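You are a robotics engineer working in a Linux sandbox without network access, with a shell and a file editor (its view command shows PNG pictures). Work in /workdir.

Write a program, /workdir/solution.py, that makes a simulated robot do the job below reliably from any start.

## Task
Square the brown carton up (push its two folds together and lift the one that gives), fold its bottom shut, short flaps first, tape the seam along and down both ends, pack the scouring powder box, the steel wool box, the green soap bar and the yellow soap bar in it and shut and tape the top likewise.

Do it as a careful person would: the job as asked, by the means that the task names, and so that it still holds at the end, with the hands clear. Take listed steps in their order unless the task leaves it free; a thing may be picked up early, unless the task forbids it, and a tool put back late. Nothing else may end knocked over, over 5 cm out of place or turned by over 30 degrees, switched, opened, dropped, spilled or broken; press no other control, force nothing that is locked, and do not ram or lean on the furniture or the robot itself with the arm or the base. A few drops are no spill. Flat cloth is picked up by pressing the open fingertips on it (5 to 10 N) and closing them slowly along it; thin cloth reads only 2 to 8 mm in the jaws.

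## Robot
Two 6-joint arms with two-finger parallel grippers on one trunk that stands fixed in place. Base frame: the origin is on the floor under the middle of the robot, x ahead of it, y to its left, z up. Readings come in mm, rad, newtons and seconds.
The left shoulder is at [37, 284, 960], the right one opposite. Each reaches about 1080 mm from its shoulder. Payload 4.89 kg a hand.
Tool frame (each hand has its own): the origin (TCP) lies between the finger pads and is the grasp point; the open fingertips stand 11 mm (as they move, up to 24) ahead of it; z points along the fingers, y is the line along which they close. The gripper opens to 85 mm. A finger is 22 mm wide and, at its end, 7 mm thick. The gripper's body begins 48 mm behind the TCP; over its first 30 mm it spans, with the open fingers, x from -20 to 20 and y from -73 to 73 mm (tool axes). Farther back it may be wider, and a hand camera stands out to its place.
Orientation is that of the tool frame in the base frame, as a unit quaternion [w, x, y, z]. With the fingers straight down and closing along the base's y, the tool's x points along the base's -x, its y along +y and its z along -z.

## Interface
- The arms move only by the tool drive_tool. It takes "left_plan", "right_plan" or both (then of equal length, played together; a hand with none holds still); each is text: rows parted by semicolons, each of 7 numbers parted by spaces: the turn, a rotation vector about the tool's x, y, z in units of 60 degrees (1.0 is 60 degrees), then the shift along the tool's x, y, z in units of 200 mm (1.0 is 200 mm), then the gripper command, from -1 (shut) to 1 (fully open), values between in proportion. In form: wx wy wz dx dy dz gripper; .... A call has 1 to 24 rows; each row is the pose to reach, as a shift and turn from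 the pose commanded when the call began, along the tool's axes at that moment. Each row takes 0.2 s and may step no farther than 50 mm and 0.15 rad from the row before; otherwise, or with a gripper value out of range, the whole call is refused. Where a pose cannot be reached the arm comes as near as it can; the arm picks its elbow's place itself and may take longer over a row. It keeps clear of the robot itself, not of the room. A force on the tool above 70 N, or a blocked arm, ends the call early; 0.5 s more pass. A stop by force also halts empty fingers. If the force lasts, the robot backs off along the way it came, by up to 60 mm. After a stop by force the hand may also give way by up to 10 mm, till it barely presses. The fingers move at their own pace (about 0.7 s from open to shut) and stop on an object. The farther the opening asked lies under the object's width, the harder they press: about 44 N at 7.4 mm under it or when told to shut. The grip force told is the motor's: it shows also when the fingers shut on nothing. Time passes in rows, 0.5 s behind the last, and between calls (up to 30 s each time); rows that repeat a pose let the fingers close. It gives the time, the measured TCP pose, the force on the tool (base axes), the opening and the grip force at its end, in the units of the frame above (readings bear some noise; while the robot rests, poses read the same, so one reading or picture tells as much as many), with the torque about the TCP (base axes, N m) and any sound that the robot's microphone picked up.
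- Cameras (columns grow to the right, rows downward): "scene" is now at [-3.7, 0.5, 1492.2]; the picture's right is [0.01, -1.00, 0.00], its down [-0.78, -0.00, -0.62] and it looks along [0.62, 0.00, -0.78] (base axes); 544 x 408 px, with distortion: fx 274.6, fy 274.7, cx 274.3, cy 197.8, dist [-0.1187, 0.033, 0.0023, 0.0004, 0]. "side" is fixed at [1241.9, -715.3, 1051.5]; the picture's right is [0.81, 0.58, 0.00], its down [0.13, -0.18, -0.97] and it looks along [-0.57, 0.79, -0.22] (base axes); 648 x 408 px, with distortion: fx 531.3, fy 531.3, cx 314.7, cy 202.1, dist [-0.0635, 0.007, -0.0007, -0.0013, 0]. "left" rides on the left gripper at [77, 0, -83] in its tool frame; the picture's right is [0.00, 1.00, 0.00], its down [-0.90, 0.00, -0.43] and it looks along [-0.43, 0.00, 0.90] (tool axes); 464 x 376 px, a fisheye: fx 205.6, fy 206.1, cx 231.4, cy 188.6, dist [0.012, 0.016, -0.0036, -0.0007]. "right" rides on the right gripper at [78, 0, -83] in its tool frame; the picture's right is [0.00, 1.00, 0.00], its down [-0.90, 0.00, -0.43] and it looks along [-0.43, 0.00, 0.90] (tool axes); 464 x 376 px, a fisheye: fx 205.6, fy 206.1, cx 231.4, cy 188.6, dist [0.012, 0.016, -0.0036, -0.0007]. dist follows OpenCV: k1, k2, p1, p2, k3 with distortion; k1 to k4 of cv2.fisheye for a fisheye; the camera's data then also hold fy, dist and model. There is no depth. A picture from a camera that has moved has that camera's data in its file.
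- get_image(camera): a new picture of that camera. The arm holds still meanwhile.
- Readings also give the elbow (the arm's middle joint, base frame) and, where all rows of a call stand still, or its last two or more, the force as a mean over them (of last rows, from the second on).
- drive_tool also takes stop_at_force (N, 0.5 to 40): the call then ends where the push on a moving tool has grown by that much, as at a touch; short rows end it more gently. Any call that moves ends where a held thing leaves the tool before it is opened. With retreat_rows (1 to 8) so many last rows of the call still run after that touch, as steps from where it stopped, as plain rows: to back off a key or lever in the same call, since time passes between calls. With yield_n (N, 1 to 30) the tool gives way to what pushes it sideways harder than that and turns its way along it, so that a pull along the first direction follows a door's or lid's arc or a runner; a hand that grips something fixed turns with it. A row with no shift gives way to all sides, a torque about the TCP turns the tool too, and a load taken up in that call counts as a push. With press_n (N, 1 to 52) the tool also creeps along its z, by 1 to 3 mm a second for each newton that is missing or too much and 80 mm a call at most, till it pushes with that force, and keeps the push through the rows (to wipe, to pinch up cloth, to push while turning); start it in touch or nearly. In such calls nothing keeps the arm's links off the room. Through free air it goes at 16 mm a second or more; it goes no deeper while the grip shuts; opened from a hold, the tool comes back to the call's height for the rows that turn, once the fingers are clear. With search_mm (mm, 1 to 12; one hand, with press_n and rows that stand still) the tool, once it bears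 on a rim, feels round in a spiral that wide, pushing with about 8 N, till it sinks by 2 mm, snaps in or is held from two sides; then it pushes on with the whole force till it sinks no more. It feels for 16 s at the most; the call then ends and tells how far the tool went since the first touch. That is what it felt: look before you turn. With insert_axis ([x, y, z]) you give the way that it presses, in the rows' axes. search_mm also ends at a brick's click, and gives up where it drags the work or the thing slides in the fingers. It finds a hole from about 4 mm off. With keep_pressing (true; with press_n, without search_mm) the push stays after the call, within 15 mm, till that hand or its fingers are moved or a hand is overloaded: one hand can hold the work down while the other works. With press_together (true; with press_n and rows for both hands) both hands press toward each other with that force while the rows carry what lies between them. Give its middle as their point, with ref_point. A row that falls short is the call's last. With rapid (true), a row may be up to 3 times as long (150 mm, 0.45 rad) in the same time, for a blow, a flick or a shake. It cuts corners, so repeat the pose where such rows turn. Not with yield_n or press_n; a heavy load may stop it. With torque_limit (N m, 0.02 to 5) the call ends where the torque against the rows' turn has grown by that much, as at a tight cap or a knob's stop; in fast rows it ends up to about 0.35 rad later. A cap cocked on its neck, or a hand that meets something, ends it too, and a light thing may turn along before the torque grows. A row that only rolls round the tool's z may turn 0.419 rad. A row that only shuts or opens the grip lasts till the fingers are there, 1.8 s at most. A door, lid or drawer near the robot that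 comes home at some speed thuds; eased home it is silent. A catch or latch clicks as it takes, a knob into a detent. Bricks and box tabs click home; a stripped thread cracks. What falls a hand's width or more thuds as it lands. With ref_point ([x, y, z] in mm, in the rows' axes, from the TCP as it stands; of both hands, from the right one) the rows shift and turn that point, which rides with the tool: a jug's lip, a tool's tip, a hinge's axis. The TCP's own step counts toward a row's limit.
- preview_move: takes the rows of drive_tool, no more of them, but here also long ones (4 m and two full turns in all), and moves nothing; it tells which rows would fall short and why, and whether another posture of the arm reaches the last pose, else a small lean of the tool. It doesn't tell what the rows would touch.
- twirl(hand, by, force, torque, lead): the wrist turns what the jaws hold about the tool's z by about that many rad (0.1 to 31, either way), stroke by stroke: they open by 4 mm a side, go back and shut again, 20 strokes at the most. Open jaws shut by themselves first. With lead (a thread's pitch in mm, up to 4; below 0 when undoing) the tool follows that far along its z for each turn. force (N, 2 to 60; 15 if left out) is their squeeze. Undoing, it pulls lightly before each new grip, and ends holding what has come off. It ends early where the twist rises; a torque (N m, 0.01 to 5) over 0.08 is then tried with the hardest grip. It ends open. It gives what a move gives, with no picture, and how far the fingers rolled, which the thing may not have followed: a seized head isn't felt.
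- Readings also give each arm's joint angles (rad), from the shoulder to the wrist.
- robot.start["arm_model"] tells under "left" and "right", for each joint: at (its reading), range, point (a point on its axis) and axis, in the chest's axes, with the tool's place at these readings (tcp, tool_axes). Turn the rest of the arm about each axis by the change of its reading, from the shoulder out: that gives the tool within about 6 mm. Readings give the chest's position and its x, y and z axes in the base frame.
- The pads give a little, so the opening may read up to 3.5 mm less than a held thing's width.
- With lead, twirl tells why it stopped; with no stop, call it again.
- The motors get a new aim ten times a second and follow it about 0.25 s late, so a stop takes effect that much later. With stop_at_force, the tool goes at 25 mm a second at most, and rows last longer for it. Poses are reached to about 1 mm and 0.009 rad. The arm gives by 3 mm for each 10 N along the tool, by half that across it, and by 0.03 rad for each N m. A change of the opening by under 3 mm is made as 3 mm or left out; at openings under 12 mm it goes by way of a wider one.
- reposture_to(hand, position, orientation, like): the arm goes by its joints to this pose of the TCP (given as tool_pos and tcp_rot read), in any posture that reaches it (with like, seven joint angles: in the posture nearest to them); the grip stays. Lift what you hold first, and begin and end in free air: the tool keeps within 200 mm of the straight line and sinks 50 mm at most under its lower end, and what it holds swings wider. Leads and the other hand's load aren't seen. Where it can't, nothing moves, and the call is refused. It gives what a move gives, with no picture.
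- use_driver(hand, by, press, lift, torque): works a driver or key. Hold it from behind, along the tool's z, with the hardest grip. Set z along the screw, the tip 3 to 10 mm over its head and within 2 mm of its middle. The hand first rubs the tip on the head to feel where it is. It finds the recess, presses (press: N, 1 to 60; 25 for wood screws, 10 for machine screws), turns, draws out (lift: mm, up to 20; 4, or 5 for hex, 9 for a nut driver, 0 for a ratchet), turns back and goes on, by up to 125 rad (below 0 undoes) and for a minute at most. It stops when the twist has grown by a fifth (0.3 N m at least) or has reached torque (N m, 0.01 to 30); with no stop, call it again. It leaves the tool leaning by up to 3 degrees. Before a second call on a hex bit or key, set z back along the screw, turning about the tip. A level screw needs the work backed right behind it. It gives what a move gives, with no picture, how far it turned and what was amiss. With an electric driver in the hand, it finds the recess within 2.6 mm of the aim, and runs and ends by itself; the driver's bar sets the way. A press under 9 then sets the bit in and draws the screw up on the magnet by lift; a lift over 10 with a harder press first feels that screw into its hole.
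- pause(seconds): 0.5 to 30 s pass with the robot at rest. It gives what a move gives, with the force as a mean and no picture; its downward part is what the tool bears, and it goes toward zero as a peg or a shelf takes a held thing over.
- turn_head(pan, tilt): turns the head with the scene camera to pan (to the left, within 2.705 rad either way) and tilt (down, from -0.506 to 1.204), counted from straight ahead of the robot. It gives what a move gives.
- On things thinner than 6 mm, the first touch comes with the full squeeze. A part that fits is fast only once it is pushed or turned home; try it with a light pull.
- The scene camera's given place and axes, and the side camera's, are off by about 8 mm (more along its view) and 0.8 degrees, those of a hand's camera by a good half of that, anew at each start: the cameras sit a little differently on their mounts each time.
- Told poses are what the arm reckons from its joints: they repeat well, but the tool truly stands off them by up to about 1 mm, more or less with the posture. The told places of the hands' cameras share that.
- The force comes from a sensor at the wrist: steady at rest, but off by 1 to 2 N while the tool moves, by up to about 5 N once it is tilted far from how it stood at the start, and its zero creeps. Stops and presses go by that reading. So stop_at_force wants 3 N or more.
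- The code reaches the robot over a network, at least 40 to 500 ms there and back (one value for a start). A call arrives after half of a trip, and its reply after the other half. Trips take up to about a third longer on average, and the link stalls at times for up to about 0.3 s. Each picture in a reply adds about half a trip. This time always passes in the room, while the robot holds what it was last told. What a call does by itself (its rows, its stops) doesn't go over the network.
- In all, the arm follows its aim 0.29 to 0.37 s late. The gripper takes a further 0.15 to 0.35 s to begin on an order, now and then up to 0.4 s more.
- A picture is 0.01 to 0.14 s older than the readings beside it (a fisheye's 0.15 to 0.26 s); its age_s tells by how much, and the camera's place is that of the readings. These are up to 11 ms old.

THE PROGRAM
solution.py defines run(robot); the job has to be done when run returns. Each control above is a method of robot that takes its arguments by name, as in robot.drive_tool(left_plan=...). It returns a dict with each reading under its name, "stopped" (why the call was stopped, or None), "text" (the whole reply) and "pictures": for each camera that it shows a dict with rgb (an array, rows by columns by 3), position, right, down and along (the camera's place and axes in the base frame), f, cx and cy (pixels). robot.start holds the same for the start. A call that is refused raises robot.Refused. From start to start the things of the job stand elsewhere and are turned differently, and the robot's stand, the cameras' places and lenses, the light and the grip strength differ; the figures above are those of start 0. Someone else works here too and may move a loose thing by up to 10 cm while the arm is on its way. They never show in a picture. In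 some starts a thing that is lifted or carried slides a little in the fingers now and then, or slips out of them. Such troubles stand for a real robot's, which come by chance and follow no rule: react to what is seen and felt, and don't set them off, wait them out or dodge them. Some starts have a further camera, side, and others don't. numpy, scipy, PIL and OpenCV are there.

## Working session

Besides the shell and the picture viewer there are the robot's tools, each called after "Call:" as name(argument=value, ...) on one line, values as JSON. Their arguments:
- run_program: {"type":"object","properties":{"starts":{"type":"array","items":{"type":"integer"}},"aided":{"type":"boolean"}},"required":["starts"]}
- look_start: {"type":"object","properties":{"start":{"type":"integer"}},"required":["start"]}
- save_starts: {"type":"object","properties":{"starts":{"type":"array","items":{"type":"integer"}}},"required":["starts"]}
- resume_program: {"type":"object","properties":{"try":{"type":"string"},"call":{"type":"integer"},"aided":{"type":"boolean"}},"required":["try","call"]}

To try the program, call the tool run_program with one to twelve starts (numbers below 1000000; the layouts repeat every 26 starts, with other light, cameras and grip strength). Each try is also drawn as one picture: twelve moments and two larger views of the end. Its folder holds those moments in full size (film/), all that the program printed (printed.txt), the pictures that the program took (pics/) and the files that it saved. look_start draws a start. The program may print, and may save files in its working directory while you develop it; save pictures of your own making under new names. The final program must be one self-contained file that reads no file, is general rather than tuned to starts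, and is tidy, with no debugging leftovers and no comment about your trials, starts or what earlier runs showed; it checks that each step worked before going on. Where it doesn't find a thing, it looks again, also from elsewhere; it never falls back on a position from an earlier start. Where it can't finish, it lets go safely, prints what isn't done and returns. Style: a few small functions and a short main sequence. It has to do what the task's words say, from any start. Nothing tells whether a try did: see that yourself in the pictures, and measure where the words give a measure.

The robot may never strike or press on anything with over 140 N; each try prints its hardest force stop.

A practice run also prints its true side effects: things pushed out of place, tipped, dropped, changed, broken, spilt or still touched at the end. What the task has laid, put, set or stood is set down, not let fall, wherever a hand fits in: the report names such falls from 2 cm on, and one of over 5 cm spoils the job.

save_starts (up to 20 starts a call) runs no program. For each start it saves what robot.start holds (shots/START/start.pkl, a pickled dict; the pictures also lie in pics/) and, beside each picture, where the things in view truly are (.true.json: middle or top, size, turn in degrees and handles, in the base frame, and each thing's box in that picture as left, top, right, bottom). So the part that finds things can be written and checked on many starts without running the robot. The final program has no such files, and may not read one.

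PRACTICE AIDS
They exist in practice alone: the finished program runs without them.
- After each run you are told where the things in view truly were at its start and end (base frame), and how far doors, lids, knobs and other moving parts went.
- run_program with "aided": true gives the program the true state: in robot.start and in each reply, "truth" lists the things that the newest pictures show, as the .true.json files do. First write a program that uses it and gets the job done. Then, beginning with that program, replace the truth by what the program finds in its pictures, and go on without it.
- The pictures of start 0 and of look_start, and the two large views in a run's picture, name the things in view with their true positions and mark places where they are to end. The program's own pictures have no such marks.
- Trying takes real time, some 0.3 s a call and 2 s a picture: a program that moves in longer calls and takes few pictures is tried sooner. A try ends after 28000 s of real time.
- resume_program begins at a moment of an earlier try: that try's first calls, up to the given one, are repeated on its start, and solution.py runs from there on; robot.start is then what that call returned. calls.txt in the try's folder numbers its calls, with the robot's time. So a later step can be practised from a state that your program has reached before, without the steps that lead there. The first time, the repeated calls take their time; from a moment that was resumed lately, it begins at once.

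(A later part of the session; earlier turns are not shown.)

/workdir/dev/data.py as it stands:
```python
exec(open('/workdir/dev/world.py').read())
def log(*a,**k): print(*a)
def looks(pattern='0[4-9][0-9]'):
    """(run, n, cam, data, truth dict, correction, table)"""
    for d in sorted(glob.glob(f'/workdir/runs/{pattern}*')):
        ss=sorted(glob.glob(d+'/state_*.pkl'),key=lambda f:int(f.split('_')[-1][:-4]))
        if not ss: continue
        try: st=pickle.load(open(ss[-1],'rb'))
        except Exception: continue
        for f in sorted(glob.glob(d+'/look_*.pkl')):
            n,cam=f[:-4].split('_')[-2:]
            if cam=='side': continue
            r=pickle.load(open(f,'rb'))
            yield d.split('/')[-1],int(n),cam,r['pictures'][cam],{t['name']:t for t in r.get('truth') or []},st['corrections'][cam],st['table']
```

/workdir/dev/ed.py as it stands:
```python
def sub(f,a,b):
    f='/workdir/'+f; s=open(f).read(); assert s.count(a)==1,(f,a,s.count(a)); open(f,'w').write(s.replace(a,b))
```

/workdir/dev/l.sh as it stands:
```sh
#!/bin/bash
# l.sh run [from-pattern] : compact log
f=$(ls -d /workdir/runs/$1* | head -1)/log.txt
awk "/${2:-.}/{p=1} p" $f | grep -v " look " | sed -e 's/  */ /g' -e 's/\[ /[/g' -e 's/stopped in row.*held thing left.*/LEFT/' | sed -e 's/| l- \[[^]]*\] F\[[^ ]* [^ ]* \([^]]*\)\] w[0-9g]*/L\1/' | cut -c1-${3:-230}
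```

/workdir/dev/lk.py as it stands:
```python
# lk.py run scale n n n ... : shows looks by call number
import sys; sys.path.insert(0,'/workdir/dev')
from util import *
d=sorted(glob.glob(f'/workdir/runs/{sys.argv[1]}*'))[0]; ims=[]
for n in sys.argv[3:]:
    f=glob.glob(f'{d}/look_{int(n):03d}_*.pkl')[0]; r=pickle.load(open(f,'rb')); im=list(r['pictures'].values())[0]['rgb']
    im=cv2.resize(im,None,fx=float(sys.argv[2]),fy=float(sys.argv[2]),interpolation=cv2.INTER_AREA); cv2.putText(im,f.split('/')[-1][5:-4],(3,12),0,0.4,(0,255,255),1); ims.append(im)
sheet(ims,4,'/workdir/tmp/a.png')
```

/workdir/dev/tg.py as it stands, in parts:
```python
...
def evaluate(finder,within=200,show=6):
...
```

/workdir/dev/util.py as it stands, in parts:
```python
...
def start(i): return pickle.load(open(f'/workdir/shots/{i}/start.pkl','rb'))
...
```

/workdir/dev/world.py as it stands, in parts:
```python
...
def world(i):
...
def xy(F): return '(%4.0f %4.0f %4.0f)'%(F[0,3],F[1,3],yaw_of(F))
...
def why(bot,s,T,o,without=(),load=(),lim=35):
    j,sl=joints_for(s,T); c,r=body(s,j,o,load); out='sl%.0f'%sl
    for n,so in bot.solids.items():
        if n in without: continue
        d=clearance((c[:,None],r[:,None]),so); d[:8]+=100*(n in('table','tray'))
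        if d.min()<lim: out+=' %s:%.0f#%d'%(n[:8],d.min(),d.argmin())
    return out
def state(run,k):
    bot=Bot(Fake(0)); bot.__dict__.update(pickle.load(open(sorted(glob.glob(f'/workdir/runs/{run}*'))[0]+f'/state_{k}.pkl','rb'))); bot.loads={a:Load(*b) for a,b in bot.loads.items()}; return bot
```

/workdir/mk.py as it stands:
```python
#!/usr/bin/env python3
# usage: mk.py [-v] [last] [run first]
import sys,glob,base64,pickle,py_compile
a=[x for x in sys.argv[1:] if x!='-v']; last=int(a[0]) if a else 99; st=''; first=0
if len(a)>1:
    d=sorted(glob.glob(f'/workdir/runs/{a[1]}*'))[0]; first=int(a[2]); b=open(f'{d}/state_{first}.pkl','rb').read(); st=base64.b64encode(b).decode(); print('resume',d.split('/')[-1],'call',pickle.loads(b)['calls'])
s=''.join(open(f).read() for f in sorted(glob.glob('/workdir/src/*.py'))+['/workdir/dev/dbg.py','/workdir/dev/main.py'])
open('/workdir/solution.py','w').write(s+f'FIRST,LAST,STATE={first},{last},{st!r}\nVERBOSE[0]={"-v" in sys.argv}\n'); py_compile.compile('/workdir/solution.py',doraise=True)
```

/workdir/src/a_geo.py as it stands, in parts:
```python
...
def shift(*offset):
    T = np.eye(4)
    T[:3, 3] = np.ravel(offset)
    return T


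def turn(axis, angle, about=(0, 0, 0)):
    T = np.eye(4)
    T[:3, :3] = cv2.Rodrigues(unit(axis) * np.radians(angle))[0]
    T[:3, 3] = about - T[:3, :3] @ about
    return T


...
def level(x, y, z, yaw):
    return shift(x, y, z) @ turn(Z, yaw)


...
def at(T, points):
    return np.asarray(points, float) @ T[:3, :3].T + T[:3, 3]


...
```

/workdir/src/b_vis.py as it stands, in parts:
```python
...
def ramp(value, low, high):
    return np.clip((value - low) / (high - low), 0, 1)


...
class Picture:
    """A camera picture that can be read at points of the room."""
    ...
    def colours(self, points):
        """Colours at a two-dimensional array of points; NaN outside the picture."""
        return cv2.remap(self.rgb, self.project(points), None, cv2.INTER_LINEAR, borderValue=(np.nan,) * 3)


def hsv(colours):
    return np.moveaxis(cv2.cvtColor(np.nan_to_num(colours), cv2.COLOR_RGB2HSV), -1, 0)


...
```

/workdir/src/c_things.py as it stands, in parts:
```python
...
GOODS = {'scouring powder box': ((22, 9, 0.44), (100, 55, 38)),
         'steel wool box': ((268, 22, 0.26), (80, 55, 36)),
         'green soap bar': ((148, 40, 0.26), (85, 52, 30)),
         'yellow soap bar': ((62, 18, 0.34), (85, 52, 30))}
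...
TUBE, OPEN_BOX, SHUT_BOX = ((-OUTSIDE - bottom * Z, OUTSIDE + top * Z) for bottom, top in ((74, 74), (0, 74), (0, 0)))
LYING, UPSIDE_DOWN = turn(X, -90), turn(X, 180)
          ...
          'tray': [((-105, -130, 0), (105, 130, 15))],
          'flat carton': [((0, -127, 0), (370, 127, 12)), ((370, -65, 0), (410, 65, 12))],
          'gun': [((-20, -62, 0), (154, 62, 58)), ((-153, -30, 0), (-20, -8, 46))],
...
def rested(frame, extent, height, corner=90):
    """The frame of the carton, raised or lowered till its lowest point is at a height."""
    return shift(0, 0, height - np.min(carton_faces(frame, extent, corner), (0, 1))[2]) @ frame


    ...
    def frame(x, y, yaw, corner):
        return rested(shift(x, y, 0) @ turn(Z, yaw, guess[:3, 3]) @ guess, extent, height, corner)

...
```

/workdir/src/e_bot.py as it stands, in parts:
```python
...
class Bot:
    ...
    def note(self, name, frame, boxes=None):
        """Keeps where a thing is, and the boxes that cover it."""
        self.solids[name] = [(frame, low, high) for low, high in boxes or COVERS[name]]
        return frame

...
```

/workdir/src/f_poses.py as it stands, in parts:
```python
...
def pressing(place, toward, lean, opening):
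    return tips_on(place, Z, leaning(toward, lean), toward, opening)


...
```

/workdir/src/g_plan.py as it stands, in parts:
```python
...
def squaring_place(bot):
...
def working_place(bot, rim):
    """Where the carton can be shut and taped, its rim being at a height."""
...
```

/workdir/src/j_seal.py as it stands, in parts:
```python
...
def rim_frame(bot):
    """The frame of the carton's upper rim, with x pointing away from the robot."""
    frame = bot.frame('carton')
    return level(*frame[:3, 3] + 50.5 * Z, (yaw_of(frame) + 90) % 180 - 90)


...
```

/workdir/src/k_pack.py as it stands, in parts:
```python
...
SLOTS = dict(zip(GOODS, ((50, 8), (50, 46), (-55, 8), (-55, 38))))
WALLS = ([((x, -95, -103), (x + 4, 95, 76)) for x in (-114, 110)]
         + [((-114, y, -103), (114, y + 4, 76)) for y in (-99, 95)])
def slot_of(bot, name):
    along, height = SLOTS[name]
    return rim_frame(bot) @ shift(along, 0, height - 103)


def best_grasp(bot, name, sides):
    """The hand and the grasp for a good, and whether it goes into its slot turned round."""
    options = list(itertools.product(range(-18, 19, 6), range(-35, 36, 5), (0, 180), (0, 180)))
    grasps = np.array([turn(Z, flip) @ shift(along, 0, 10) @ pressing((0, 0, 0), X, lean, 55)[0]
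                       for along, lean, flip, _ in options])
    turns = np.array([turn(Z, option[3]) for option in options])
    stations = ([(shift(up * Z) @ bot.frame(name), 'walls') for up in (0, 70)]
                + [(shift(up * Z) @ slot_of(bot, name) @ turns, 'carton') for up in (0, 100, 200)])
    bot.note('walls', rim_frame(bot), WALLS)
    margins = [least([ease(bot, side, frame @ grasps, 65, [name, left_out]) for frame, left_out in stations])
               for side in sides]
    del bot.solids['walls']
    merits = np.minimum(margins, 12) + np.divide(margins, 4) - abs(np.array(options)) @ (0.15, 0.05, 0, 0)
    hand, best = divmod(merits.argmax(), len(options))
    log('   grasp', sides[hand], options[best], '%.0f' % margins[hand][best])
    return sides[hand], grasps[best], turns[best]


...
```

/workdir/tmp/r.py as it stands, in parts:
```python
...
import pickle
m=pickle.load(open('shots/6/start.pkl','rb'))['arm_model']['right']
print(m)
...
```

```bash
cd /workdir && cat > tmp/p.py <<'EOF'
exec(open('/workdir/dev/data.py').read())
for run in ('059_start18','059_start19'):
    bot=state(run,13); name='green soap bar'
    print(run, xy(bot.frame(name)), xy(rim_frame(bot)))
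    bot.note('walls', rim_frame(bot), WALLS)
    for side in (L,R):
      for opt in [(6,5,180,0),(18,5,180,0),(18,10,180,0),(18,5,0,0),(-18,-5,0,180),(-18,-5,180,180)]:
        g=turn(Z, opt[2]) @ shift(opt[0], 0, 10) @ pressing((0, 0, 0), X, opt[1], 55)[0]
        print(side,opt,' | '.join(why(bot,side,F@g,65,[name,lo],lim=25) for F,lo in [(bot.frame(name),'walls'),(shift(70*Z)@bot.frame(name),'walls')]+[(shift(u*Z)@slot_of(bot,name)@turn(Z,opt[3]),'carton') for u in (0,100,200)]))
EOF
python3 tmp/p.py
```

```text
059_start18 ( 808  162    7) ( 760 -117  -23)
left (6, 5, 180, 0) sl160 | sl151 | sl123 walls:-7#13 | sl108 | sl80
left (18, 5, 180, 0) sl171 yellow s:24#5 | sl161 | sl135 walls:-18#13 | sl119 walls:16#11 | sl91
left (18, 10, 180, 0) sl191 yellow s:24#5 | sl182 | sl156 walls:-29#13 | sl142 walls:11#11 | sl114
left (18, 5, 0, 0) sl37 | sl37 | sl3 robot:16#21 steel wo:13#16 walls:11#18 | sl3 robot:22#21 | sl3 robot:20#21
left (-18, -5, 0, 180) sl43 yellow s:24#4 | sl43 | sl54 robot:16#21 steel wo:23#10 walls:-29#16 | sl38 robot:22#21 | sl10 robot:20#21
left (-18, -5, 180, 180) sl95 | sl86 | sl5 walls:-18#13 | sl5 walls:16#10 | sl5
right (6, 5, 180, 0) sl1 robot:11#21 | sl-6 robot:11#21 | sl218 walls:-7#13 | sl201 | sl168
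right (18, 5, 180, 0) sl11 robot:6#21 yellow s:24#5 | sl4 robot:5#21 | sl226 walls:-18#13 | sl208 walls:16#11 | sl175
right (18, 10, 180, 0) sl30 robot:1#21 yellow s:24#5 | sl24 robot:3#21 | sl232 walls:-29#13 | sl223 walls:11#11 | sl191
right (18, 5, 0, 0) sl-60 robot:19#21 yellow s:0#4 | sl-69 robot:17#21 | sl109 steel wo:13#16 walls:11#18 | sl109 | sl109
right (-18, -5, 0, 180) sl11 robot:6#21 yellow s:24#4 | sl4 robot:5#21 | sl171 steel wo:23#10 walls:-29#16 | sl152 | sl120
right (-18, -5, 180, 180) sl-60 robot:19#21 yellow s:0#5 | sl-69 robot:17#21 | sl124 walls:-18#13 | sl124 walls:16#10 | sl124
059_start19 ( 781  190    3) ( 778 -110  -22)
left (6, 5, 180, 0) sl197 | sl188 | sl114 walls:-7#13 | sl100 | sl72
left (18, 5, 180, 0) sl208 yellow s:24#5 | sl199 | sl125 walls:-18#13 | sl111 walls:16#11 | sl83
left (18, 10, 180, 0) sl224 yellow s:24#5 | sl221 | sl147 walls:-29#13 | sl134 walls:11#11 | sl107
left (18, 5, 0, 0) sl17 | sl17 | sl2 robot:16#21 steel wo:13#16 walls:11#18 | sl2 robot:21#21 | sl2 robot:17#21
left (-18, -5, 0, 180) sl21 yellow s:24#4 | sl21 | sl45 robot:16#21 steel wo:23#10 walls:-29#16 | sl30 robot:21#21 | sl3 robot:17#21
left (-18, -5, 180, 180) sl130 | sl120 | sl4 walls:-18#13 | sl4 walls:16#10 | sl4
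right (6, 5, 180, 0) sl3 robot:-1#21 | sl-4 robot:-0#21 | sl201 walls:-7#13 | sl184 | sl153
right (18, 5, 180, 0) sl12 robot:-5#21 yellow s:24#5 | sl5 robot:-7#21 | sl208 walls:-18#13 | sl192 walls:16#11 | sl161
right (18, 10, 180, 0) sl30 robot:-10#21 yellow s:24#5 | sl23 robot:-8#21 | sl223 walls:-29#13 | sl207 walls:11#11 | sl176
right (18, 5, 0, 0) sl-54 robot:10#21 yellow s:-1#4 | sl-62 robot:8#21 | sl107 steel wo:13#16 walls:11#18 | sl107 | sl105
right (-18, -5, 0, 180) sl12 robot:-5#21 yellow s:24#4 | sl5 robot:-7#21 | sl152 steel wo:23#10 walls:-29#16 | sl135 | sl105
right (-18, -5, 180, 180) sl-54 robot:10#21 yellow s:-1#5 | sl-62 robot:8#21 | sl121 walls:-18#13 | sl121 walls:16#10 | sl121
```

```bash
cd /workdir; cat > tmp/p.py <<'EOF'
exec(open('/workdir/dev/data.py').read())
print([ (np.round(j['range'],2)) for j in start(0)['arm_model']['left']['joints']] if 'joints' in start(0)['arm_model']['left'] else start(0)['arm_model']['left'].keys())
WALLS = ([((x, -95, -103), (x + 60, 95, 76)) for x in (-170, 110)] + [((-114, y, -103), (114, y + 4, 76)) for y in (-99, 95)])
out=[]
def log(*a,**k): out.append('%s%s %s'%(a[1][0],str(a[2]).replace(' ',''),a[3]))
for SL in (((50, 8), (50, 46), (-55, 8), (-55, 38)),((48, 8), (-55, 8), (50, 46), (-53, 44))):
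  SLOTS=dict(zip(GOODS,SL))
  for run in ('058_start2','058_start3','059_start12','059_start16','059_start18','059_start19'):
    bot=state(run,11); out=[]
    for name in GOODS:
        best_grasp(bot,name,(L,R)); bot.note(name,slot_of(bot,name))
    print(run,' | '.join(out))
EOF
python3 tmp/p.py
```

```text
dict_keys(['at', 'range', 'point', 'axis', 'slides', 'tcp', 'tool_axes'])
058_start2 r(0,15,180,0) 9 | r(0,15,0,180) 13 | r(18,5,0,0) 6 | r(0,20,180,180) 12
058_start3 r(0,15,180,0) 9 | r(6,10,180,0) 10 | r(18,5,180,180) 5 | r(0,20,180,180) 11
059_start12 r(0,15,180,0) 9 | l(0,15,0,180) 12 | r(18,5,0,0) 6 | l(-6,-30,180,0) 12
059_start16 r(0,15,180,0) 9 | r(6,10,180,0) 11 | r(18,5,0,0) 5 | r(0,15,180,180) 12
059_start18 l(6,15,180,0) 2 | l(0,20,180,0) 6 | r(-18,-20,0,180) -10 | r(12,10,180,180) 8
059_start19 l(6,15,180,0) -0 | l(0,20,180,0) 4 | l(12,5,180,180) -15 | r(0,15,180,180) 5
058_start2 r(0,15,180,0) 9 | r(0,20,0,0) 12 | r(0,15,0,180) 10 | r(0,20,180,180) 12
058_start3 r(0,15,180,0) 9 | r(12,10,180,180) 8 | r(0,15,180,0) 10 | r(0,20,180,180) 11
059_start12 r(0,15,180,0) 9 | r(6,15,180,180) 12 | l(0,15,0,180) 10 | l(0,-30,180,0) 11
059_start16 r(0,15,180,0) 9 | r(6,15,180,180) 10 | r(0,15,180,0) 10 | r(0,15,180,180) 12
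059_start18 l(6,15,180,0) 2 | r(-18,-20,0,180) -13 | l(-6,25,180,0) 7 | r(6,10,180,180) 7
059_start19 l(6,15,180,0) 0 | r(0,20,180,180) -10 | l(-6,25,180,0) 6 | r(0,15,180,180) 5
```

```bash
cd /workdir && cat > tmp/p.py <<'EOF'
exec(open('/workdir/dev/data.py').read())
print(np.round(start(0)['arm_model']['left']['range'],2).tolist())
WALLS = ([((x, -95, -103), (x + 60, 95, 76)) for x in (-170, 110)] + [((-114, y, -103), (114, y + 4, 76)) for y in (-99, 95)])
out=[]
def log(*a,**k): out.append('%s%s %s'%(a[1][0],str(a[2]).replace(' ',''),a[3]))
runs=[d.split('/')[-2] for d in sorted(glob.glob('runs/05*/state_11.pkl'))]
print(runs)
runs=list({int(r.split('start')[1])%26:r for r in runs}.values())
for SL in (((-48, 8), (55, 8), (-50, 46), (53, 44)),((-50, 8), (-50, 46), (55, 8), (55, 38))):
  SLOTS=dict(zip(GOODS,SL))
  for run in runs:
    bot=state(run,11); out=[]
    for name in GOODS:
        best_grasp(bot,name,(L,R)); bot.note(name,slot_of(bot,name))
    print(run[9:],' | '.join(out))
EOF
python3 tmp/p.py
```

```text
[[-2.97, 2.97], [-1.66, 1.95], [0.0, 0.0], [0.03, 2.86], [-1.15, 4.76], [-2.97, 2.97], [-3.05, 3.05]]
['052_start9', '053_start1', '054_start34', '054_start41', '055_start37', '055_start41', '055_start6', '058_start2', '058_start3', '058_start4', '058_start5', '058_start7', '058_start8', '059_start12', '059_start13', '059_start14', '059_start15', '059_start16', '059_start17', '059_start18', '059_start19']
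9 l(18,0,180,180) -10 | r(6,15,180,0) -1 | r(6,15,180,180) 0 | r(18,5,0,180) 4
1 r(0,15,180,180) 8 | r(12,10,180,0) 6 | r(0,15,180,180) 10 | r(-18,-25,180,180) 4
8 r(0,15,180,180) 8 | r(6,15,180,0) 13 | r(0,15,0,0) 9 | r(0,15,0,180) 12
15 r(0,15,180,180) 8 | r(6,15,180,0) 13 | r(0,15,0,0) 9 | r(0,-30,180,180) 11
37 r(0,15,180,180) 8 | r(6,15,180,0) 13 | r(0,15,0,0) 10 | r(-6,-30,180,180) 7
6 r(0,15,180,180) 9 | r(6,15,0,180) 14 | r(0,15,0,0) 10 | r(0,15,0,180) 12
2 r(0,15,180,180) 9 | r(6,15,0,180) 14 | r(0,15,0,0) 10 | r(0,20,180,0) 12
3 r(0,15,180,180) 9 | r(12,10,180,0) 8 | r(0,15,180,180) 10 | r(0,20,180,0) 11
4 r(0,15,180,180) 9 | r(6,15,0,180) 15 | r(0,15,0,0) 10 | r(0,15,0,180) 13
5 r(0,15,180,180) 9 | r(6,15,0,180) 14 | r(0,15,0,0) 10 | r(0,20,0,180) 12
7 r(0,15,180,180) 9 | r(6,15,0,180) 14 | r(0,15,0,0) 10 | r(0,15,0,180) 13
12 r(0,15,180,180) 8 | r(6,15,180,0) 13 | r(0,15,0,0) 9 | r(0,-30,180,180) 12
13 r(0,15,180,180) 9 | r(0,20,0,180) 12 | r(0,15,0,0) 10 | l(0,15,180,0) 12
14 r(0,15,180,180) 9 | r(6,15,0,180) 15 | r(0,15,0,0) 11 | r(0,15,0,180) 13
16 r(0,15,180,180) 9 | r(6,15,180,0) 10 | r(0,15,180,180) 10 | r(0,15,180,0) 12
17 r(0,15,180,180) 9 | r(6,15,0,180) 14 | r(0,15,0,0) 10 | r(0,15,0,180) 13
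18 l(6,5,180,180) -15 | l(12,15,180,0) 3 | r(0,20,180,180) -9 | r(6,10,180,0) 7
19 l(6,5,180,180) -15 | l(12,15,180,0) 2 | l(18,0,180,180) -14 | r(0,15,180,0) 5
9 l(18,0,180,180) -10 | r(6,15,180,180) -0 | r(18,5,180,0) -4 | r(18,5,0,180) 3
1 r(0,15,180,180) 8 | r(6,10,180,180) 8 | r(18,5,180,0) 5 | r(-18,-25,180,180) 4
8 r(0,15,180,180) 9 | r(0,15,180,180) 12 | l(18,5,0,180) 6 | r(0,15,0,180) 13
15 r(0,15,180,180) 9 | r(6,10,180,180) 12 | l(18,5,0,180) 6 | r(-6,-30,180,180) 12
37 r(0,15,180,180) 9 | r(6,10,180,180) 12 | l(18,5,0,180) 6 | r(-18,-25,180,180) 8
6 r(0,15,180,180) 9 | r(0,15,0,0) 13 | r(18,5,0,180) 6 | r(0,15,0,180) 13
2 r(0,15,180,180) 9 | r(0,15,0,0) 13 | r(18,5,0,180) 6 | r(0,20,180,0) 12
3 r(0,15,180,180) 9 | r(6,10,180,180) 10 | r(18,5,180,0) 5 | r(0,20,180,0) 12
4 r(0,15,180,180) 9 | r(0,15,0,0) 14 | r(18,5,0,180) 6 | r(0,15,0,180) 13
5 r(0,15,180,180) 9 | r(0,15,0,0) 13 | r(18,5,0,180) 6 | r(0,20,0,180) 12
7 r(0,15,180,180) 9 | r(0,15,0,0) 14 | r(18,5,0,180) 6 | r(0,15,0,180) 14
12 r(0,15,180,180) 9 | r(6,10,180,180) 12 | l(18,5,0,180) 6 | l(0,20,0,180) 12
13 r(0,15,180,180) 9 | r(0,15,0,0) 13 | r(18,5,0,180) 6 | l(0,15,180,0) 13
14 r(0,15,180,180) 9 | r(0,15,0,0) 14 | r(18,5,0,180) 6 | r(0,15,0,180) 14
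16 r(0,15,180,180) 9 | r(6,10,180,180) 11 | r(18,5,0,180) 5 | r(0,15,180,0) 12
17 r(0,15,180,180) 9 | r(0,15,0,0) 13 | r(18,5,0,180) 6 | r(0,15,0,180) 13
18 l(6,5,180,180) -15 | r(-18,-20,0,180) -11 | l(18,10,180,0) -6 | r(12,10,180,0) 8
19 l(6,5,180,180) -15 | r(-18,-20,0,180) -7 | l(12,15,180,0) -8 | r(0,15,180,0) 5
```

```bash
cd /workdir && cat > tmp/e.py <<'EOF'
import sys; sys.path.insert(0,'dev')
from ed import sub
sub('src/k_pack.py',"((50, 8), (50, 46), (-55, 8), (-55, 38))","((47, 8), (-56, 8), (49, 46), (-53, 44))")
sub('src/k_pack.py',"[((x, -95, -103), (x + 4, 95, 76)) for x in (-114, 110)]","[((x, -95, -103), (x + 60, 95, 76)) for x in (-170, 110)]")
sub('src/k_pack.py',"(0, 180), (0, 180)))","(0, 180), (0, 180), (-6, 0, 6)))")
sub('src/k_pack.py',"for along, lean, flip, _ in options","for along, lean, flip, _, _ in options")
sub('src/k_pack.py',"turn(Z, option[3]) for","turn(Z, sum(option[3:])) for")
sub('src/k_pack.py',"(0.15, 0.05, 0, 0)","(0.15, 0.05, 0, 0, 0.5)")
EOF
python3 tmp/e.py; ./mk.py; cat > tmp/p.py <<'EOF'
exec(open('/workdir/dev/data.py').read())
import time
out=[]
def log(*a,**k): out.append('%s%s %s'%(a[1][0],str(a[2]).replace(' ',''),a[3]))
runs=[d.split('/')[-2] for d in sorted(glob.glob('runs/05*/state_11.pkl'))]
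runs={int(r.split('start')[1])%26:r for r in runs}
for i in (0,1,3,9,10,16,18,19,20,21,22,23,24,25):
    if i in runs: bot=state(runs[i],11)
    else:
        bot,w=world(i); F=squaring_place(bot); del bot.solids['flat carton']; bot.note('carton',F@shift(110,0,79)@LYING,[TUBE])
        bot.note('carton',rested(working_place(bot,103),OPEN_BOX,bot.table),[OPEN_BOX])
    out=[]; t=time.time()
    for name in GOODS:
        best_grasp(bot,name,(L,R)); bot.note(name,slot_of(bot,name))
    print(i,' | '.join(out),'%.1fs'%(time.time()-t))
EOF
python3 tmp/p.py
```

```text
0 r(0,15,180,0,0) 8 | r(0,20,0,0,0) 13 | r(0,15,0,180,0) 10 | r(0,15,0,0,0) 13 2.7s
1 r(0,15,180,0,0) 8 | r(12,10,180,180,0) 5 | r(0,15,180,0,0) 10 | r(-18,-25,180,0,0) 4 2.4s
3 r(0,15,180,0,0) 9 | r(18,10,180,180,0) 9 | r(0,15,180,0,0) 10 | r(0,20,180,180,0) 11 2.5s
9 l(12,15,180,0,0) -3 | r(6,15,180,180,0) -0 | l(-6,25,180,0,0) 3 | r(18,5,0,0,0) 4 2.1s
10 l(0,20,180,0,0) -7 | r(6,15,180,180,0) 4 | l(0,25,180,0,0) 2 | r(12,10,180,180,0) 10 2.4s
16 r(0,15,180,0,0) 8 | r(6,15,180,180,0) 10 | r(0,15,180,0,0) 10 | r(0,15,180,180,0) 12 2.6s
18 l(6,15,180,0,0) 2 | l(18,5,180,180,6) -9 | l(-6,25,180,0,0) 7 | r(6,10,180,180,0) 7 2.2s
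19 l(6,15,180,0,0) 0 | r(6,20,180,180,0) -9 | l(-6,25,180,0,0) 6 | r(0,15,180,180,0) 5 2.2s
20 l(0,20,180,0,0) -9 | r(6,20,180,180,0) -11 | l(0,25,180,0,0) -1 | r(12,10,180,180,0) 9 2.1s
21 r(0,15,180,0,0) 8 | r(0,20,0,0,0) 14 | r(0,15,0,180,0) 10 | r(0,15,0,0,0) 13 2.4s
22 r(0,15,180,0,0) 8 | r(18,10,180,180,0) 9 | r(0,15,180,0,0) 10 | r(0,15,180,180,0) 13 2.5s
23 r(0,15,180,0,0) 8 | r(0,20,0,0,0) 13 | r(0,15,0,180,0) 10 | r(0,15,0,0,0) 13 2.5s
24 r(0,15,180,0,0) 9 | r(6,15,180,180,0) 10 | r(0,15,180,0,0) 10 | r(0,20,180,180,0) 11 2.4s
25 l(6,20,180,0,0) -11 | r(0,20,180,180,0) -9 | r(0,15,180,0,0) -1 | r(6,10,180,180,0) 3 2.0s
```

```bash
cd /workdir && cat > dev/tp.py <<'EOF'
exec(open('/workdir/dev/data.py').read())
out=[]
def log(*a,**k): out.append('%s%s %s'%(a[1][0],str(a[2]).replace(' ',''),a[3]))
runs=[d.split('/')[-2] for d in sorted(glob.glob('runs/05*/state_11.pkl'))]
runs={int(r.split('start')[1])%26:r for r in runs}
def packer(i):
    if i in runs: return state(runs[i],11)
    bot,w=world(i); F=squaring_place(bot); del bot.solids['flat carton']; bot.note('carton',F@shift(110,0,79)@LYING,[TUBE])
    bot.note('carton',rested(working_place(bot,103),OPEN_BOX,bot.table),[OPEN_BOX]); return bot
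def report(i,lim=20):
    bot=packer(i); print(i,'tray',xy(bot.frame('tray')),'carton',xy(rim_frame(bot)))
    for name in GOODS:
        side,g,t=best_grasp(bot,name,(L,R)); bot.note('walls', rim_frame(bot), WALLS)
        print('  ',out[-1],' | '.join(why(bot,side,F@g,65,[name,lo],lim=lim) for F,lo in [(bot.frame(name),'walls'),(shift(70*Z)@bot.frame(name),'walls')]+[(shift(u*Z)@slot_of(bot,name)@t,'carton') for u in (0,100,200)]))
        del bot.solids['walls']; bot.note(name,slot_of(bot,name))
EOF
cat > tmp/p.py <<'EOF'
exec(open('/workdir/dev/tp.py').read())
for i in (9,10,18,19,20,25): report(i)
EOF
python3 tmp/p.py
```

```text
9 tray ( 844   94   94) carton ( 761 -139  -22)
   l(12,15,180,0,0) -3 sl114 | sl108 | sl57 robot:8#21 walls:7#16 | sl46 robot:16#21 walls:17#16 | sl23 robot:20#21
   r(6,15,180,180,0) -0 sl23 carton:15#28 | sl17 | sl92 | sl92 | sl92
   l(-6,25,180,0,0) 3 sl215 | sl235 | sl73 robot:12#21 scouring:16#0 walls:14#16 | sl61 | sl36
   r(18,5,0,0,0) 4 sl34 | sl25 | sl99 steel wo:15#0 walls:14#18 | sl99 | sl99
10 tray ( 818   99   89) carton ( 727 -168  -25)
   l(0,20,180,0,0) -7 sl140 | sl135 | sl71 robot:2#21 walls:-1#30 | sl62 robot:16#21 walls:16#16 | sl40
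   r(6,15,180,180,0) 4 sl39 carton:16#28 | sl33 | sl97 | sl97 | sl97
   l(0,25,180,0,0) 2 sl222 | sl225 | sl86 robot:10#21 scouring:16#0 walls:8#16 | sl73 | sl48
   r(12,10,180,180,0) 10 sl125 | sl117 | sl101 steel wo:15#1 walls:20#18 | sl101 | sl101
18 tray ( 873  117   95) carton ( 760 -117  -23)
   l(6,15,180,0,0) 2 sl86 | sl80 | sl66 robot:14#21 walls:13#16 | sl55 | sl32
   l(18,5,180,180,6) -9 sl15 | sl8 | sl22 robot:17#21 walls:10#18 | sl22 | sl13
   l(-6,25,180,0,0) 7 sl209 | sl217 | sl88 robot:20#21 scouring:16#0 walls:14#16 | sl76 | sl51
   r(6,10,180,180,0) 7 sl70 | sl63 | sl107 steel wo:15#1 walls:14#18 | sl107 | sl95
19 tray ( 843  140   91) carton ( 778 -110  -22)
   l(6,15,180,0,0) 0 sl119 | sl114 | sl56 robot:15#21 walls:13#16 | sl46 | sl23
   r(6,20,180,180,0) -9 sl15 carton:2#28 | sl11 | sl94 walls:15#16 | sl92 walls:19#16 | sl61
   l(-6,25,180,0,0) 6 sl219 | sl233 | sl78 robot:19#21 scouring:16#0 walls:14#16 | sl66 | sl42
   r(0,15,180,180,0) 5 sl93 robot:20#21 carton:18#28 | sl87 | sl100 steel wo:15#1 walls:20#18 | sl100 | sl66
20 tray ( 871   86   87) carton ( 782 -136  -18)
   l(0,20,180,0,0) -9 sl87 | sl82 | sl49 robot:8#21 walls:-1#30 | sl39 robot:14#21 walls:16#16 | sl18 robot:17#21
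   r(6,20,180,180,0) -11 sl11 carton:2#28 | sl6 | sl76 walls:15#16 | sl76 walls:19#16 | sl61
   l(0,25,180,0,0) -1 sl210 | sl218 | sl62 robot:11#21 scouring:16#0 walls:8#16 | sl50 | sl26
   r(12,10,180,180,0) 9 sl80 | sl72 | sl84 steel wo:15#1 walls:20#18 | sl84 | sl77
25 tray ( 866   83   96) carton ( 791 -144  -17)
   l(6,20,180,0,0) -11 sl101 | sl97 | sl42 robot:6#21 walls:-1#30 | sl34 robot:11#21 walls:11#16 | sl13 robot:12#21
   r(0,20,180,180,0) -9 sl13 carton:0#28 | sl9 | sl71 | sl71 | sl61
   r(0,15,180,0,0) -1 sl60 robot:10#21 carton:15#28 | sl54 robot:16#21 | sl155 scouring:15#1 | sl137 | sl105
   r(6,10,180,180,0) 3 sl92 carton:20#9 | sl85 carton:20#9 | sl79 steel wo:15#1 walls:14#18 | sl79 | sl78
```

```bash
cd /workdir && cat > tmp/e.py <<'EOF'
import sys; sys.path.insert(0,'dev')
from ed import sub
sub('src/k_pack.py',"(x + 60, 95, 76)) for x in (-170, 110)]","(x + 30, 95, 76)) for x in (-140, 110)]")
EOF
python3 tmp/e.py; ./mk.py; dev/l.sh 059_start19 "STEP 6" 220 | head -24; dev/l.sh 059_start14 "#1[0-9] " 200 | grep -v "^#" | head -36 | cut -c1-70 | paste - - -
```

```text
STEP 6 fold the bottom flaps call 93 t=300
#94 t=302 | l1 [670 -47 1144] F[1.1 0.5 -1.1] w85 
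#96 t=306 | r12 [611 -190 1118] F[-0.4 0.2 0.6] w85 
 carton 0.80 [772. -125. 865.] corner 88.4 89.6 e [2. -2. 1.] 
#98 t=310 | r7 [470 -420 1090] F[-0.6 0.8 1.3] w85 
#99 t=312 | l3 [626 -70 1030] F[2.1 0.7 -1. ] w60 
#100 t=315 | r14 [846 -176 1024] F[-0.4 -0.4 0. ] w85 
#101 t=319 | l2 [626 -70 965] F[1.9 0.2 -0.8] w60 | r2 [846 -177 960] F[0.1 -0.5 0.8] w85 
#102 t=323 | l18 [704 -99 928] F[0.7 0.7 1.9] w60 | r18 [798 -157 924] F[1.3 -0.4 7.4] w86 
#103 t=327 | r14 [765 -145 922] F[2.9 -1.7 5. ] w85 
#104 t=328 | l2 [672 -86 975] F[2.1 0.7 -1.7] w60 
#105 t=332 | l4 [666 -2 990] F[2.3 1.3 -2.7] w40 | r- [764 -145 921] F[0.1 -1.3 4.9] w85 
#106 t=335 | l2 [708 -18 970] F[2. 0.8 -2.1] w40 | r2 [764 -145 921] F[0.4 -0.4 4.7] w85 
#107 t=337 | l3 [707 -18 971] F[1.9 2.1 -2.3] w4g30 
#108 t=340 | l11 [689 -58 969] F[-1.9 1.7 5.1] w21g32 | r- [764 -145 922] F[3.1 0.4 4.8] w85 touch 
 RETRY 108 fold_flaps a hand met something where it should move freely
#109 t=343 | l3 [688 -58 971] F[2.3 2.3 -1. ] w40 left hand out of reach, a: row 1 (row 1: the arm can't take that pose from this posture; short by 0.0 mm and 0.07 rad)
#110 t=344 | r3 [764 -145 921] F[-0.4 0.2 2.6] w85 
#111 t=345 | r1 [764 -146 945] F[1. -0.5 0.2] w85 
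#112 t=346 | r1 [764 -145 967] F[-0.3 0. -0.2] w85 
#113 t=350 | r12 [471 -420 1090] F[-0.6 0.2 1.3] w85 
#114 t=356 | l11 [724 -1 1136] F[1. -0.5 -1.5] w85 
#116 t=358 | r8 [656 -174 1144] F[-0.4 0.2 0.7] w85 
 carton 0.68 [754. -149. 865.] corner 88.0 87.3 e [5. -2. 1.] bato=5 lebo=55 ribo=54
 find tray 0.66 (397 -28 2.1) 	 find flat carton 0.66 (575 -89 27.9) e(4 -8 -0.1)	 find gun 0.84 (1085 -81 79.7) 
 find scouring powder box 0.56 (346 24 95.6) e(5 -8 3.6)	 find steel wool box 0.67 (448 35 94.1) e(7 -2 -1.9)	 find green soap bar 0.80 (353 -94 93.2) e(6 -2 -1.8)
 find yellow soap bar 0.73 (452 -89 89.9) e(5 -2 -0.1)	 find tray 0.68 (396 -26 2.7) e(2 2 -0.3)	 find scouring powder box 0.11 (262 -21 86.9) e(-80 -50 -5.1)
 find steel wool box 0.62 (445 37 93.8) e(4 0 -2.2)	 find green soap bar 0.81 (350 -91 94.3) e(3 1 -0.7)	 find yellow soap bar 0.81 (452 -87 89.8) e(5 -0 -0.2)
 find scouring powder box 0.14 (447 -80 89.6) e(102 -115 -2.4)	 find scouring powder box 0.15 (447 -80 89.8) e(102 -115 -2.2)	 RETRY 18 survey the scouring powder box is not to be seen
 find tray 0.67 (397 -28 2.1) 	 find flat carton 0.67 (576 -89 28.0) e(4 -9 0.0)	 find gun 0.85 (1084 -81 79.8) 
 find scouring powder box 0.58 (345 25 95.5) e(4 -7 3.5)	 find steel wool box 0.66 (448 36 93.4) e(7 -1 -2.6)	 find green soap bar 0.80 (352 -94 91.7) e(5 -2 -3.3)
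 find yellow soap bar 0.73 (453 -90 89.8) e(6 -3 -0.2)	 find tray 0.67 (397 -28 2.5) 	 find flat carton 0.67 (576 -86 27.9) e(6 -6 -0.1)
 find gun 0.85 (1085 -81 79.9) 	 find scouring powder box 0.58 (345 31 95.1) e(4 -1 3.1)	 find steel wool box 0.66 (448 36 93.4) e(7 -1 -2.6)
 find green soap bar 0.80 (351 -95 94.2) e(4 -4 -0.8)	 find yellow soap bar 0.73 (453 -90 89.7) e(6 -3 -0.3)	 find tray 0.70 (396 -27 2.7) e(2 1 -0.3)
 find scouring powder box 0.16 (447 -80 90.6) e(102 -116 -1.4)	 find steel wool box 0.61 (445 37 93.8) e(4 0 -2.2)	 find green soap bar 0.85 (350 -91 95.0) e(3 0 0.0)
 find yellow soap bar 0.81 (452 -87 89.5) e(5 0 -0.5)	 find scouring powder box 0.14 (447 -80 89.2) e(102 -116 -2.8)	 find scouring powder box 0.61 (345 32 91.7) e(4 -0 -0.3)
```

```bash
cd /workdir && ls runs/059_start14/look_0[12]*; python3 dev/lk.py 059_start14 1 14 16 18; cp tmp/a.png tmp/b.png; ls runs/059_start19/pics | sed -n '1,400p' | grep -E "^10[5-9]" ; ls runs/059_start19/film; grep -A3 "F.*w[34]g[0-9]" runs/059_start1[5-8]/log.txt | grep "l11" | cut -c1-150
```

```text
runs/059_start14/look_014_right.pkl
runs/059_start14/look_016_right.pkl
runs/059_start14/look_018_right.pkl
runs/059_start14/look_025_left.pkl
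runs/059_start14/look_026_right.pkl
runs/059_start14/look_027_scene.pkl
runs/059_start14/look_028_left.pkl
runs/059_start14/look_029_right.pkl
105_left.json
105_left.png
107_right.json
107_right.png
00_0s.png
01_45s.png
02_70s.png
03_111s.png
04_170s.png
05_275s.png
06_340s.png
07_474s.png
08_657s.png
09_856s.png
10_952s.png
11_1061s.png
runs/059_start15/log.txt:#126 t=370 | l11 [619 158 954] F[-3.8  3.2  4.2] w4g20  
runs/059_start15/log.txt:#346 t=943 | l11 [624 145 881] F[-1.5  2.6  4.5] w4g20 | r- [689  57 854] F[-0.1 -0.2  5.1] w85  
runs/059_start16/log.txt:#98 t=309 | l11 [639 -99 940] F[-0.3  0.3  3. ] w4g32 | r- [ 703 -190  914] F[ 0.2 -0.4  5.1] w85  
runs/059_start16/log.txt:#312 t=869 | l11 [672 -54 866] F[-2.3  2.1  1.3] w4g31  
runs/059_start17/log.txt:#118 t=382 | l11 [639  95 955] F[ 0.  -0.5 -1.4] w4g30  
runs/059_start17/log.txt:#340 t=1010 | l11 [641  55 880] F[ 0.7 -0.8 -1.1] w4g31  
runs/059_start18/log.txt:#115 t=333 | l11 [677 -79 953] F[0.5 0.4 0. ] w4g24 | r- [ 752 -161  927] F[1.4 0.  4.9] w85  
```

View /workdir/tmp/b.png

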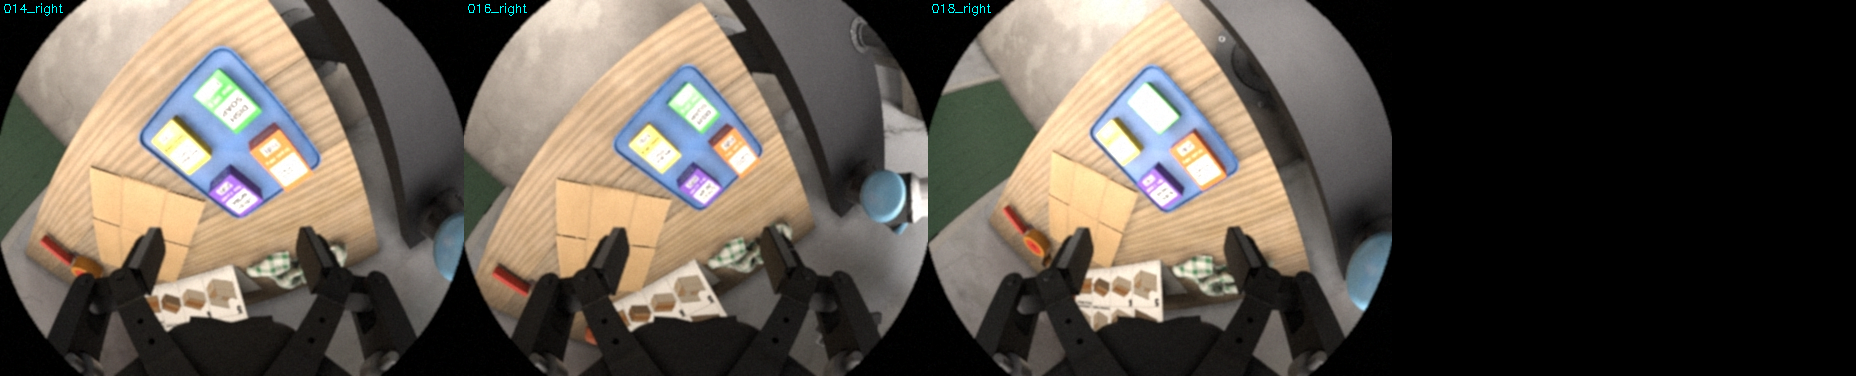

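```bash
cd /workdir && cat dev/tg.py; cat > tmp/p.py <<'EOF'
exec(open('/workdir/dev/data.py').read())
for run,n,cam,d,T,corr,tab in looks('059_start14'):
    if n not in (14,16,18): continue
    P=Picture(d,corr); F=level(341,32,tab+4,92)
    pts=at(F,[[(x,y,38) for x in (-46,-30,0,10,20,46)] for y in (-24,0,24)])
    h,s,v=hsv(P.colours(pts)); print(n); print(np.c_[h,s*100,v*100].round())
    pts=at(F,[[(x,y,0) for x in (-46,0,46)] for y in (90,)])
    h,s,v=hsv(P.colours(pts)); print(np.c_[h,s*100,v*100].round())
EOF
python3 tmp/p.py
```

```text
exec(open('/workdir/dev/data.py').read())
CASES=[]
for run,n,cam,data,T,cor,tb in looks('05[2-9]'):
    if cam=='scene': continue
    p=None
    for name in GOODS:
        t=T.get(name)
        if not t or norm(np.subtract(data['position'],t['centre']))>470 or t['centre'][2]>tb+24.5 or abs(t['centre'][2]-tb-4-GOODS[name][1][2]/2)>1.9: continue
        p=p or Picture(data,cor)
        F=level(*t['centre'][:2],tb+4,t['yaw']+90); c=p.colours(at(F,rectangle(*GOODS[name][1]))[None])
        if not np.isfinite(c).all() or (robot_grey(c)>.5).any(): continue
        ray=unit(t['centre']-p.eye)
        if ray@p.axes[2]<cosd(40): continue
        a,b,c=GOODS[name][1]; cs=p.colours(at(F,[[(x,y,c) for x in np.linspace(-a/2+5,a/2-5,9)] for y in np.linspace(-b/2+5,b/2-5,5)]))
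        if np.maximum(white(cs),tint(*GOODS[name][0])(cs)).mean()<0.5: continue
        CASES.append((run,n,name,p,F,tb))
print(len(CASES))
def evaluate(finder,within=200,show=6):
    rg=np.random.default_rng(0); res=[]
    for run,n,name,p,F,tb in CASES:
        a=rg.uniform(0,360); d=np.array([cosd(a),sind(a),0])
        sc,G=finder(name,[p],tb,F[:3,3]+60*d,within); D=inv(F)@G
        e=(abs(D[0,3]),abs(D[1,3]),abs((yaw_of(D)+90)%180-90))
        neg=finder(name,[p],tb,F[:3,3]+(within+70)*unit(X+0.5*d),within)[0]
        res.append((sc,*e,neg))
    res=np.array(res); print(np.percentile(res,[0,5,50,95,100],axis=0))
    for k in np.argsort(-res[:,1:4].max(1))[:show]: print('  ',CASES[k][:3],res[k])
    return res
14
[[ 39.  39. 180. 180. 135.  36.  50.  51.   0.   0.   0.  45. 100. 100. 100. 100. 100.  99.]
 [ 50.  61. 180. 180. 180.  37.  19.   5.   0.   3.   1.  44.  99. 100. 100. 100. 100.  99.]
 [ 31.  31.  27.  28.  27.  33.  45.  45.  34.  32.  29.  38.  96.  96.  94.  92.  92.  98.]]
[[34. 36. 35. 17. 17. 20. 85. 86. 80.]]
16
[[ 33.  35.  93.  67. 114.  32.  53.  54.   0.   0.   0.  45. 100.  99. 100. 100. 100.  95.]
 [ 39.  41. 180. 208. 180.  32.  17.  12.   0.   8.   0.  43. 100. 100. 100. 100. 100.  98.]
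 [360.   7. 315. 303. 315.  31.  14.  15.   8.   8.   8.  36.  86.  85.  81.  80.  80.  91.]]
[[33. 35. 35. 17. 19. 21. 83. 84. 76.]]
18
[[ 38.  39. 180. 180. 180.  27.  36.  45.   0.   0.   0.  43. 100.  99. 100. 100. 100.  97.]
 [ 48.  78. 180. 180. 180.  32.  19.   0.   0.   0.   0.  50.  99. 100. 100. 100. 100.  98.]
 [ 29.  31.  31.  31.  31.  20.  47.  53.  40.  37.  37.  36.  96.  96.  94.  95.  96.  90.]]
[[34. 35. 35. 19. 21. 20. 84. 84. 82.]]
```

```bash
cd /workdir && sed -i "s/looks('05\[2-9\]')/looks('05[4-9]')/; s/if np.maximum(white(cs),tint(\*GOODS\[name\]\[0\])(cs)).mean()<0.5: continue/if np.maximum(white(cs),tint(*GOODS[name][0])(cs)).mean()<0.4: continue/" dev/tg.py; cat > tmp/p.py <<'EOF'
exec(open('/workdir/dev/tg.py').read())
CASES=[c for c in CASES if c[2].startswith('sc')]
print(len(CASES)); evaluate(find_good)
def tint(hue, width, saturation):
    def likeness(colours):
        h, s, v = hsv(colours)
        off = abs((h - hue + 180) % 360 - 180) / (1 + ramp(v, 0.88, 0.98))
        return ramp(off, 1.4 * width, 0.6 * width) * ramp(s, saturation - 0.08, saturation + 0.08) * ramp(v, 0.06, 0.14)
    return likeness
evaluate(find_good)
EOF
sed -i 's/^print(len(CASES))/print(len(CASES)); np.set_printoptions(precision=2)/' dev/tg.py; time python3 tmp/p.py
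```

```text
579
76
[[  0.11   0.02   0.03   0.01   0.02]
 [  0.17   0.21   0.06   0.04   0.07]
 [  0.73   2.16   0.91   0.72   0.14]
 [  0.91  65.66  85.71   3.75   0.33]
 [  0.93 115.57 107.24  10.14   0.35]]
   ('059_start14', 35, 'scouring powder box') [  0.16 115.57 101.73   1.27   0.12]
   ('059_start14', 18, 'scouring powder box') [  0.17 115.4  100.83   0.37   0.17]
   ('059_start14', 16, 'scouring powder box') [  0.14 113.82 106.33   8.43   0.14]
   ('059_start14', 37, 'scouring powder box') [  0.14 113.53 107.24  10.14   0.14]
   ('059_start14', 14, 'scouring powder box') [ 0.11 49.7  80.67  4.56  0.14]
   ('059_start18', 14, 'scouring powder box') [ 0.39 17.06  2.2   1.34  0.12]
[[0.26 0.02 0.01 0.02 0.02]
 [0.6  0.09 0.07 0.07 0.07]
 [0.73 1.51 0.88 0.58 0.14]
 [0.91 4.04 3.76 2.68 0.33]
 [0.94 8.73 5.23 5.25 0.35]]
   ('059_start19', 240, 'scouring powder box') [0.64 8.73 0.99 0.19 0.17]
   ('059_start18', 230, 'scouring powder box') [0.69 7.97 0.59 0.38 0.15]
   ('054_start6', 16, 'scouring powder box') [0.67 0.09 2.52 5.25 0.12]
   ('059_start14', 39, 'scouring powder box') [0.72 3.96 5.23 0.86 0.11]
   ('059_start14', 18, 'scouring powder box') [0.72 0.83 5.21 0.48 0.17]
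   ('059_start16', 7, 'scouring powder box') [0.79 4.38 0.8  0.98 0.12]
real	2m18.225s
user	2m15.283s
sys	0m1.823s
```

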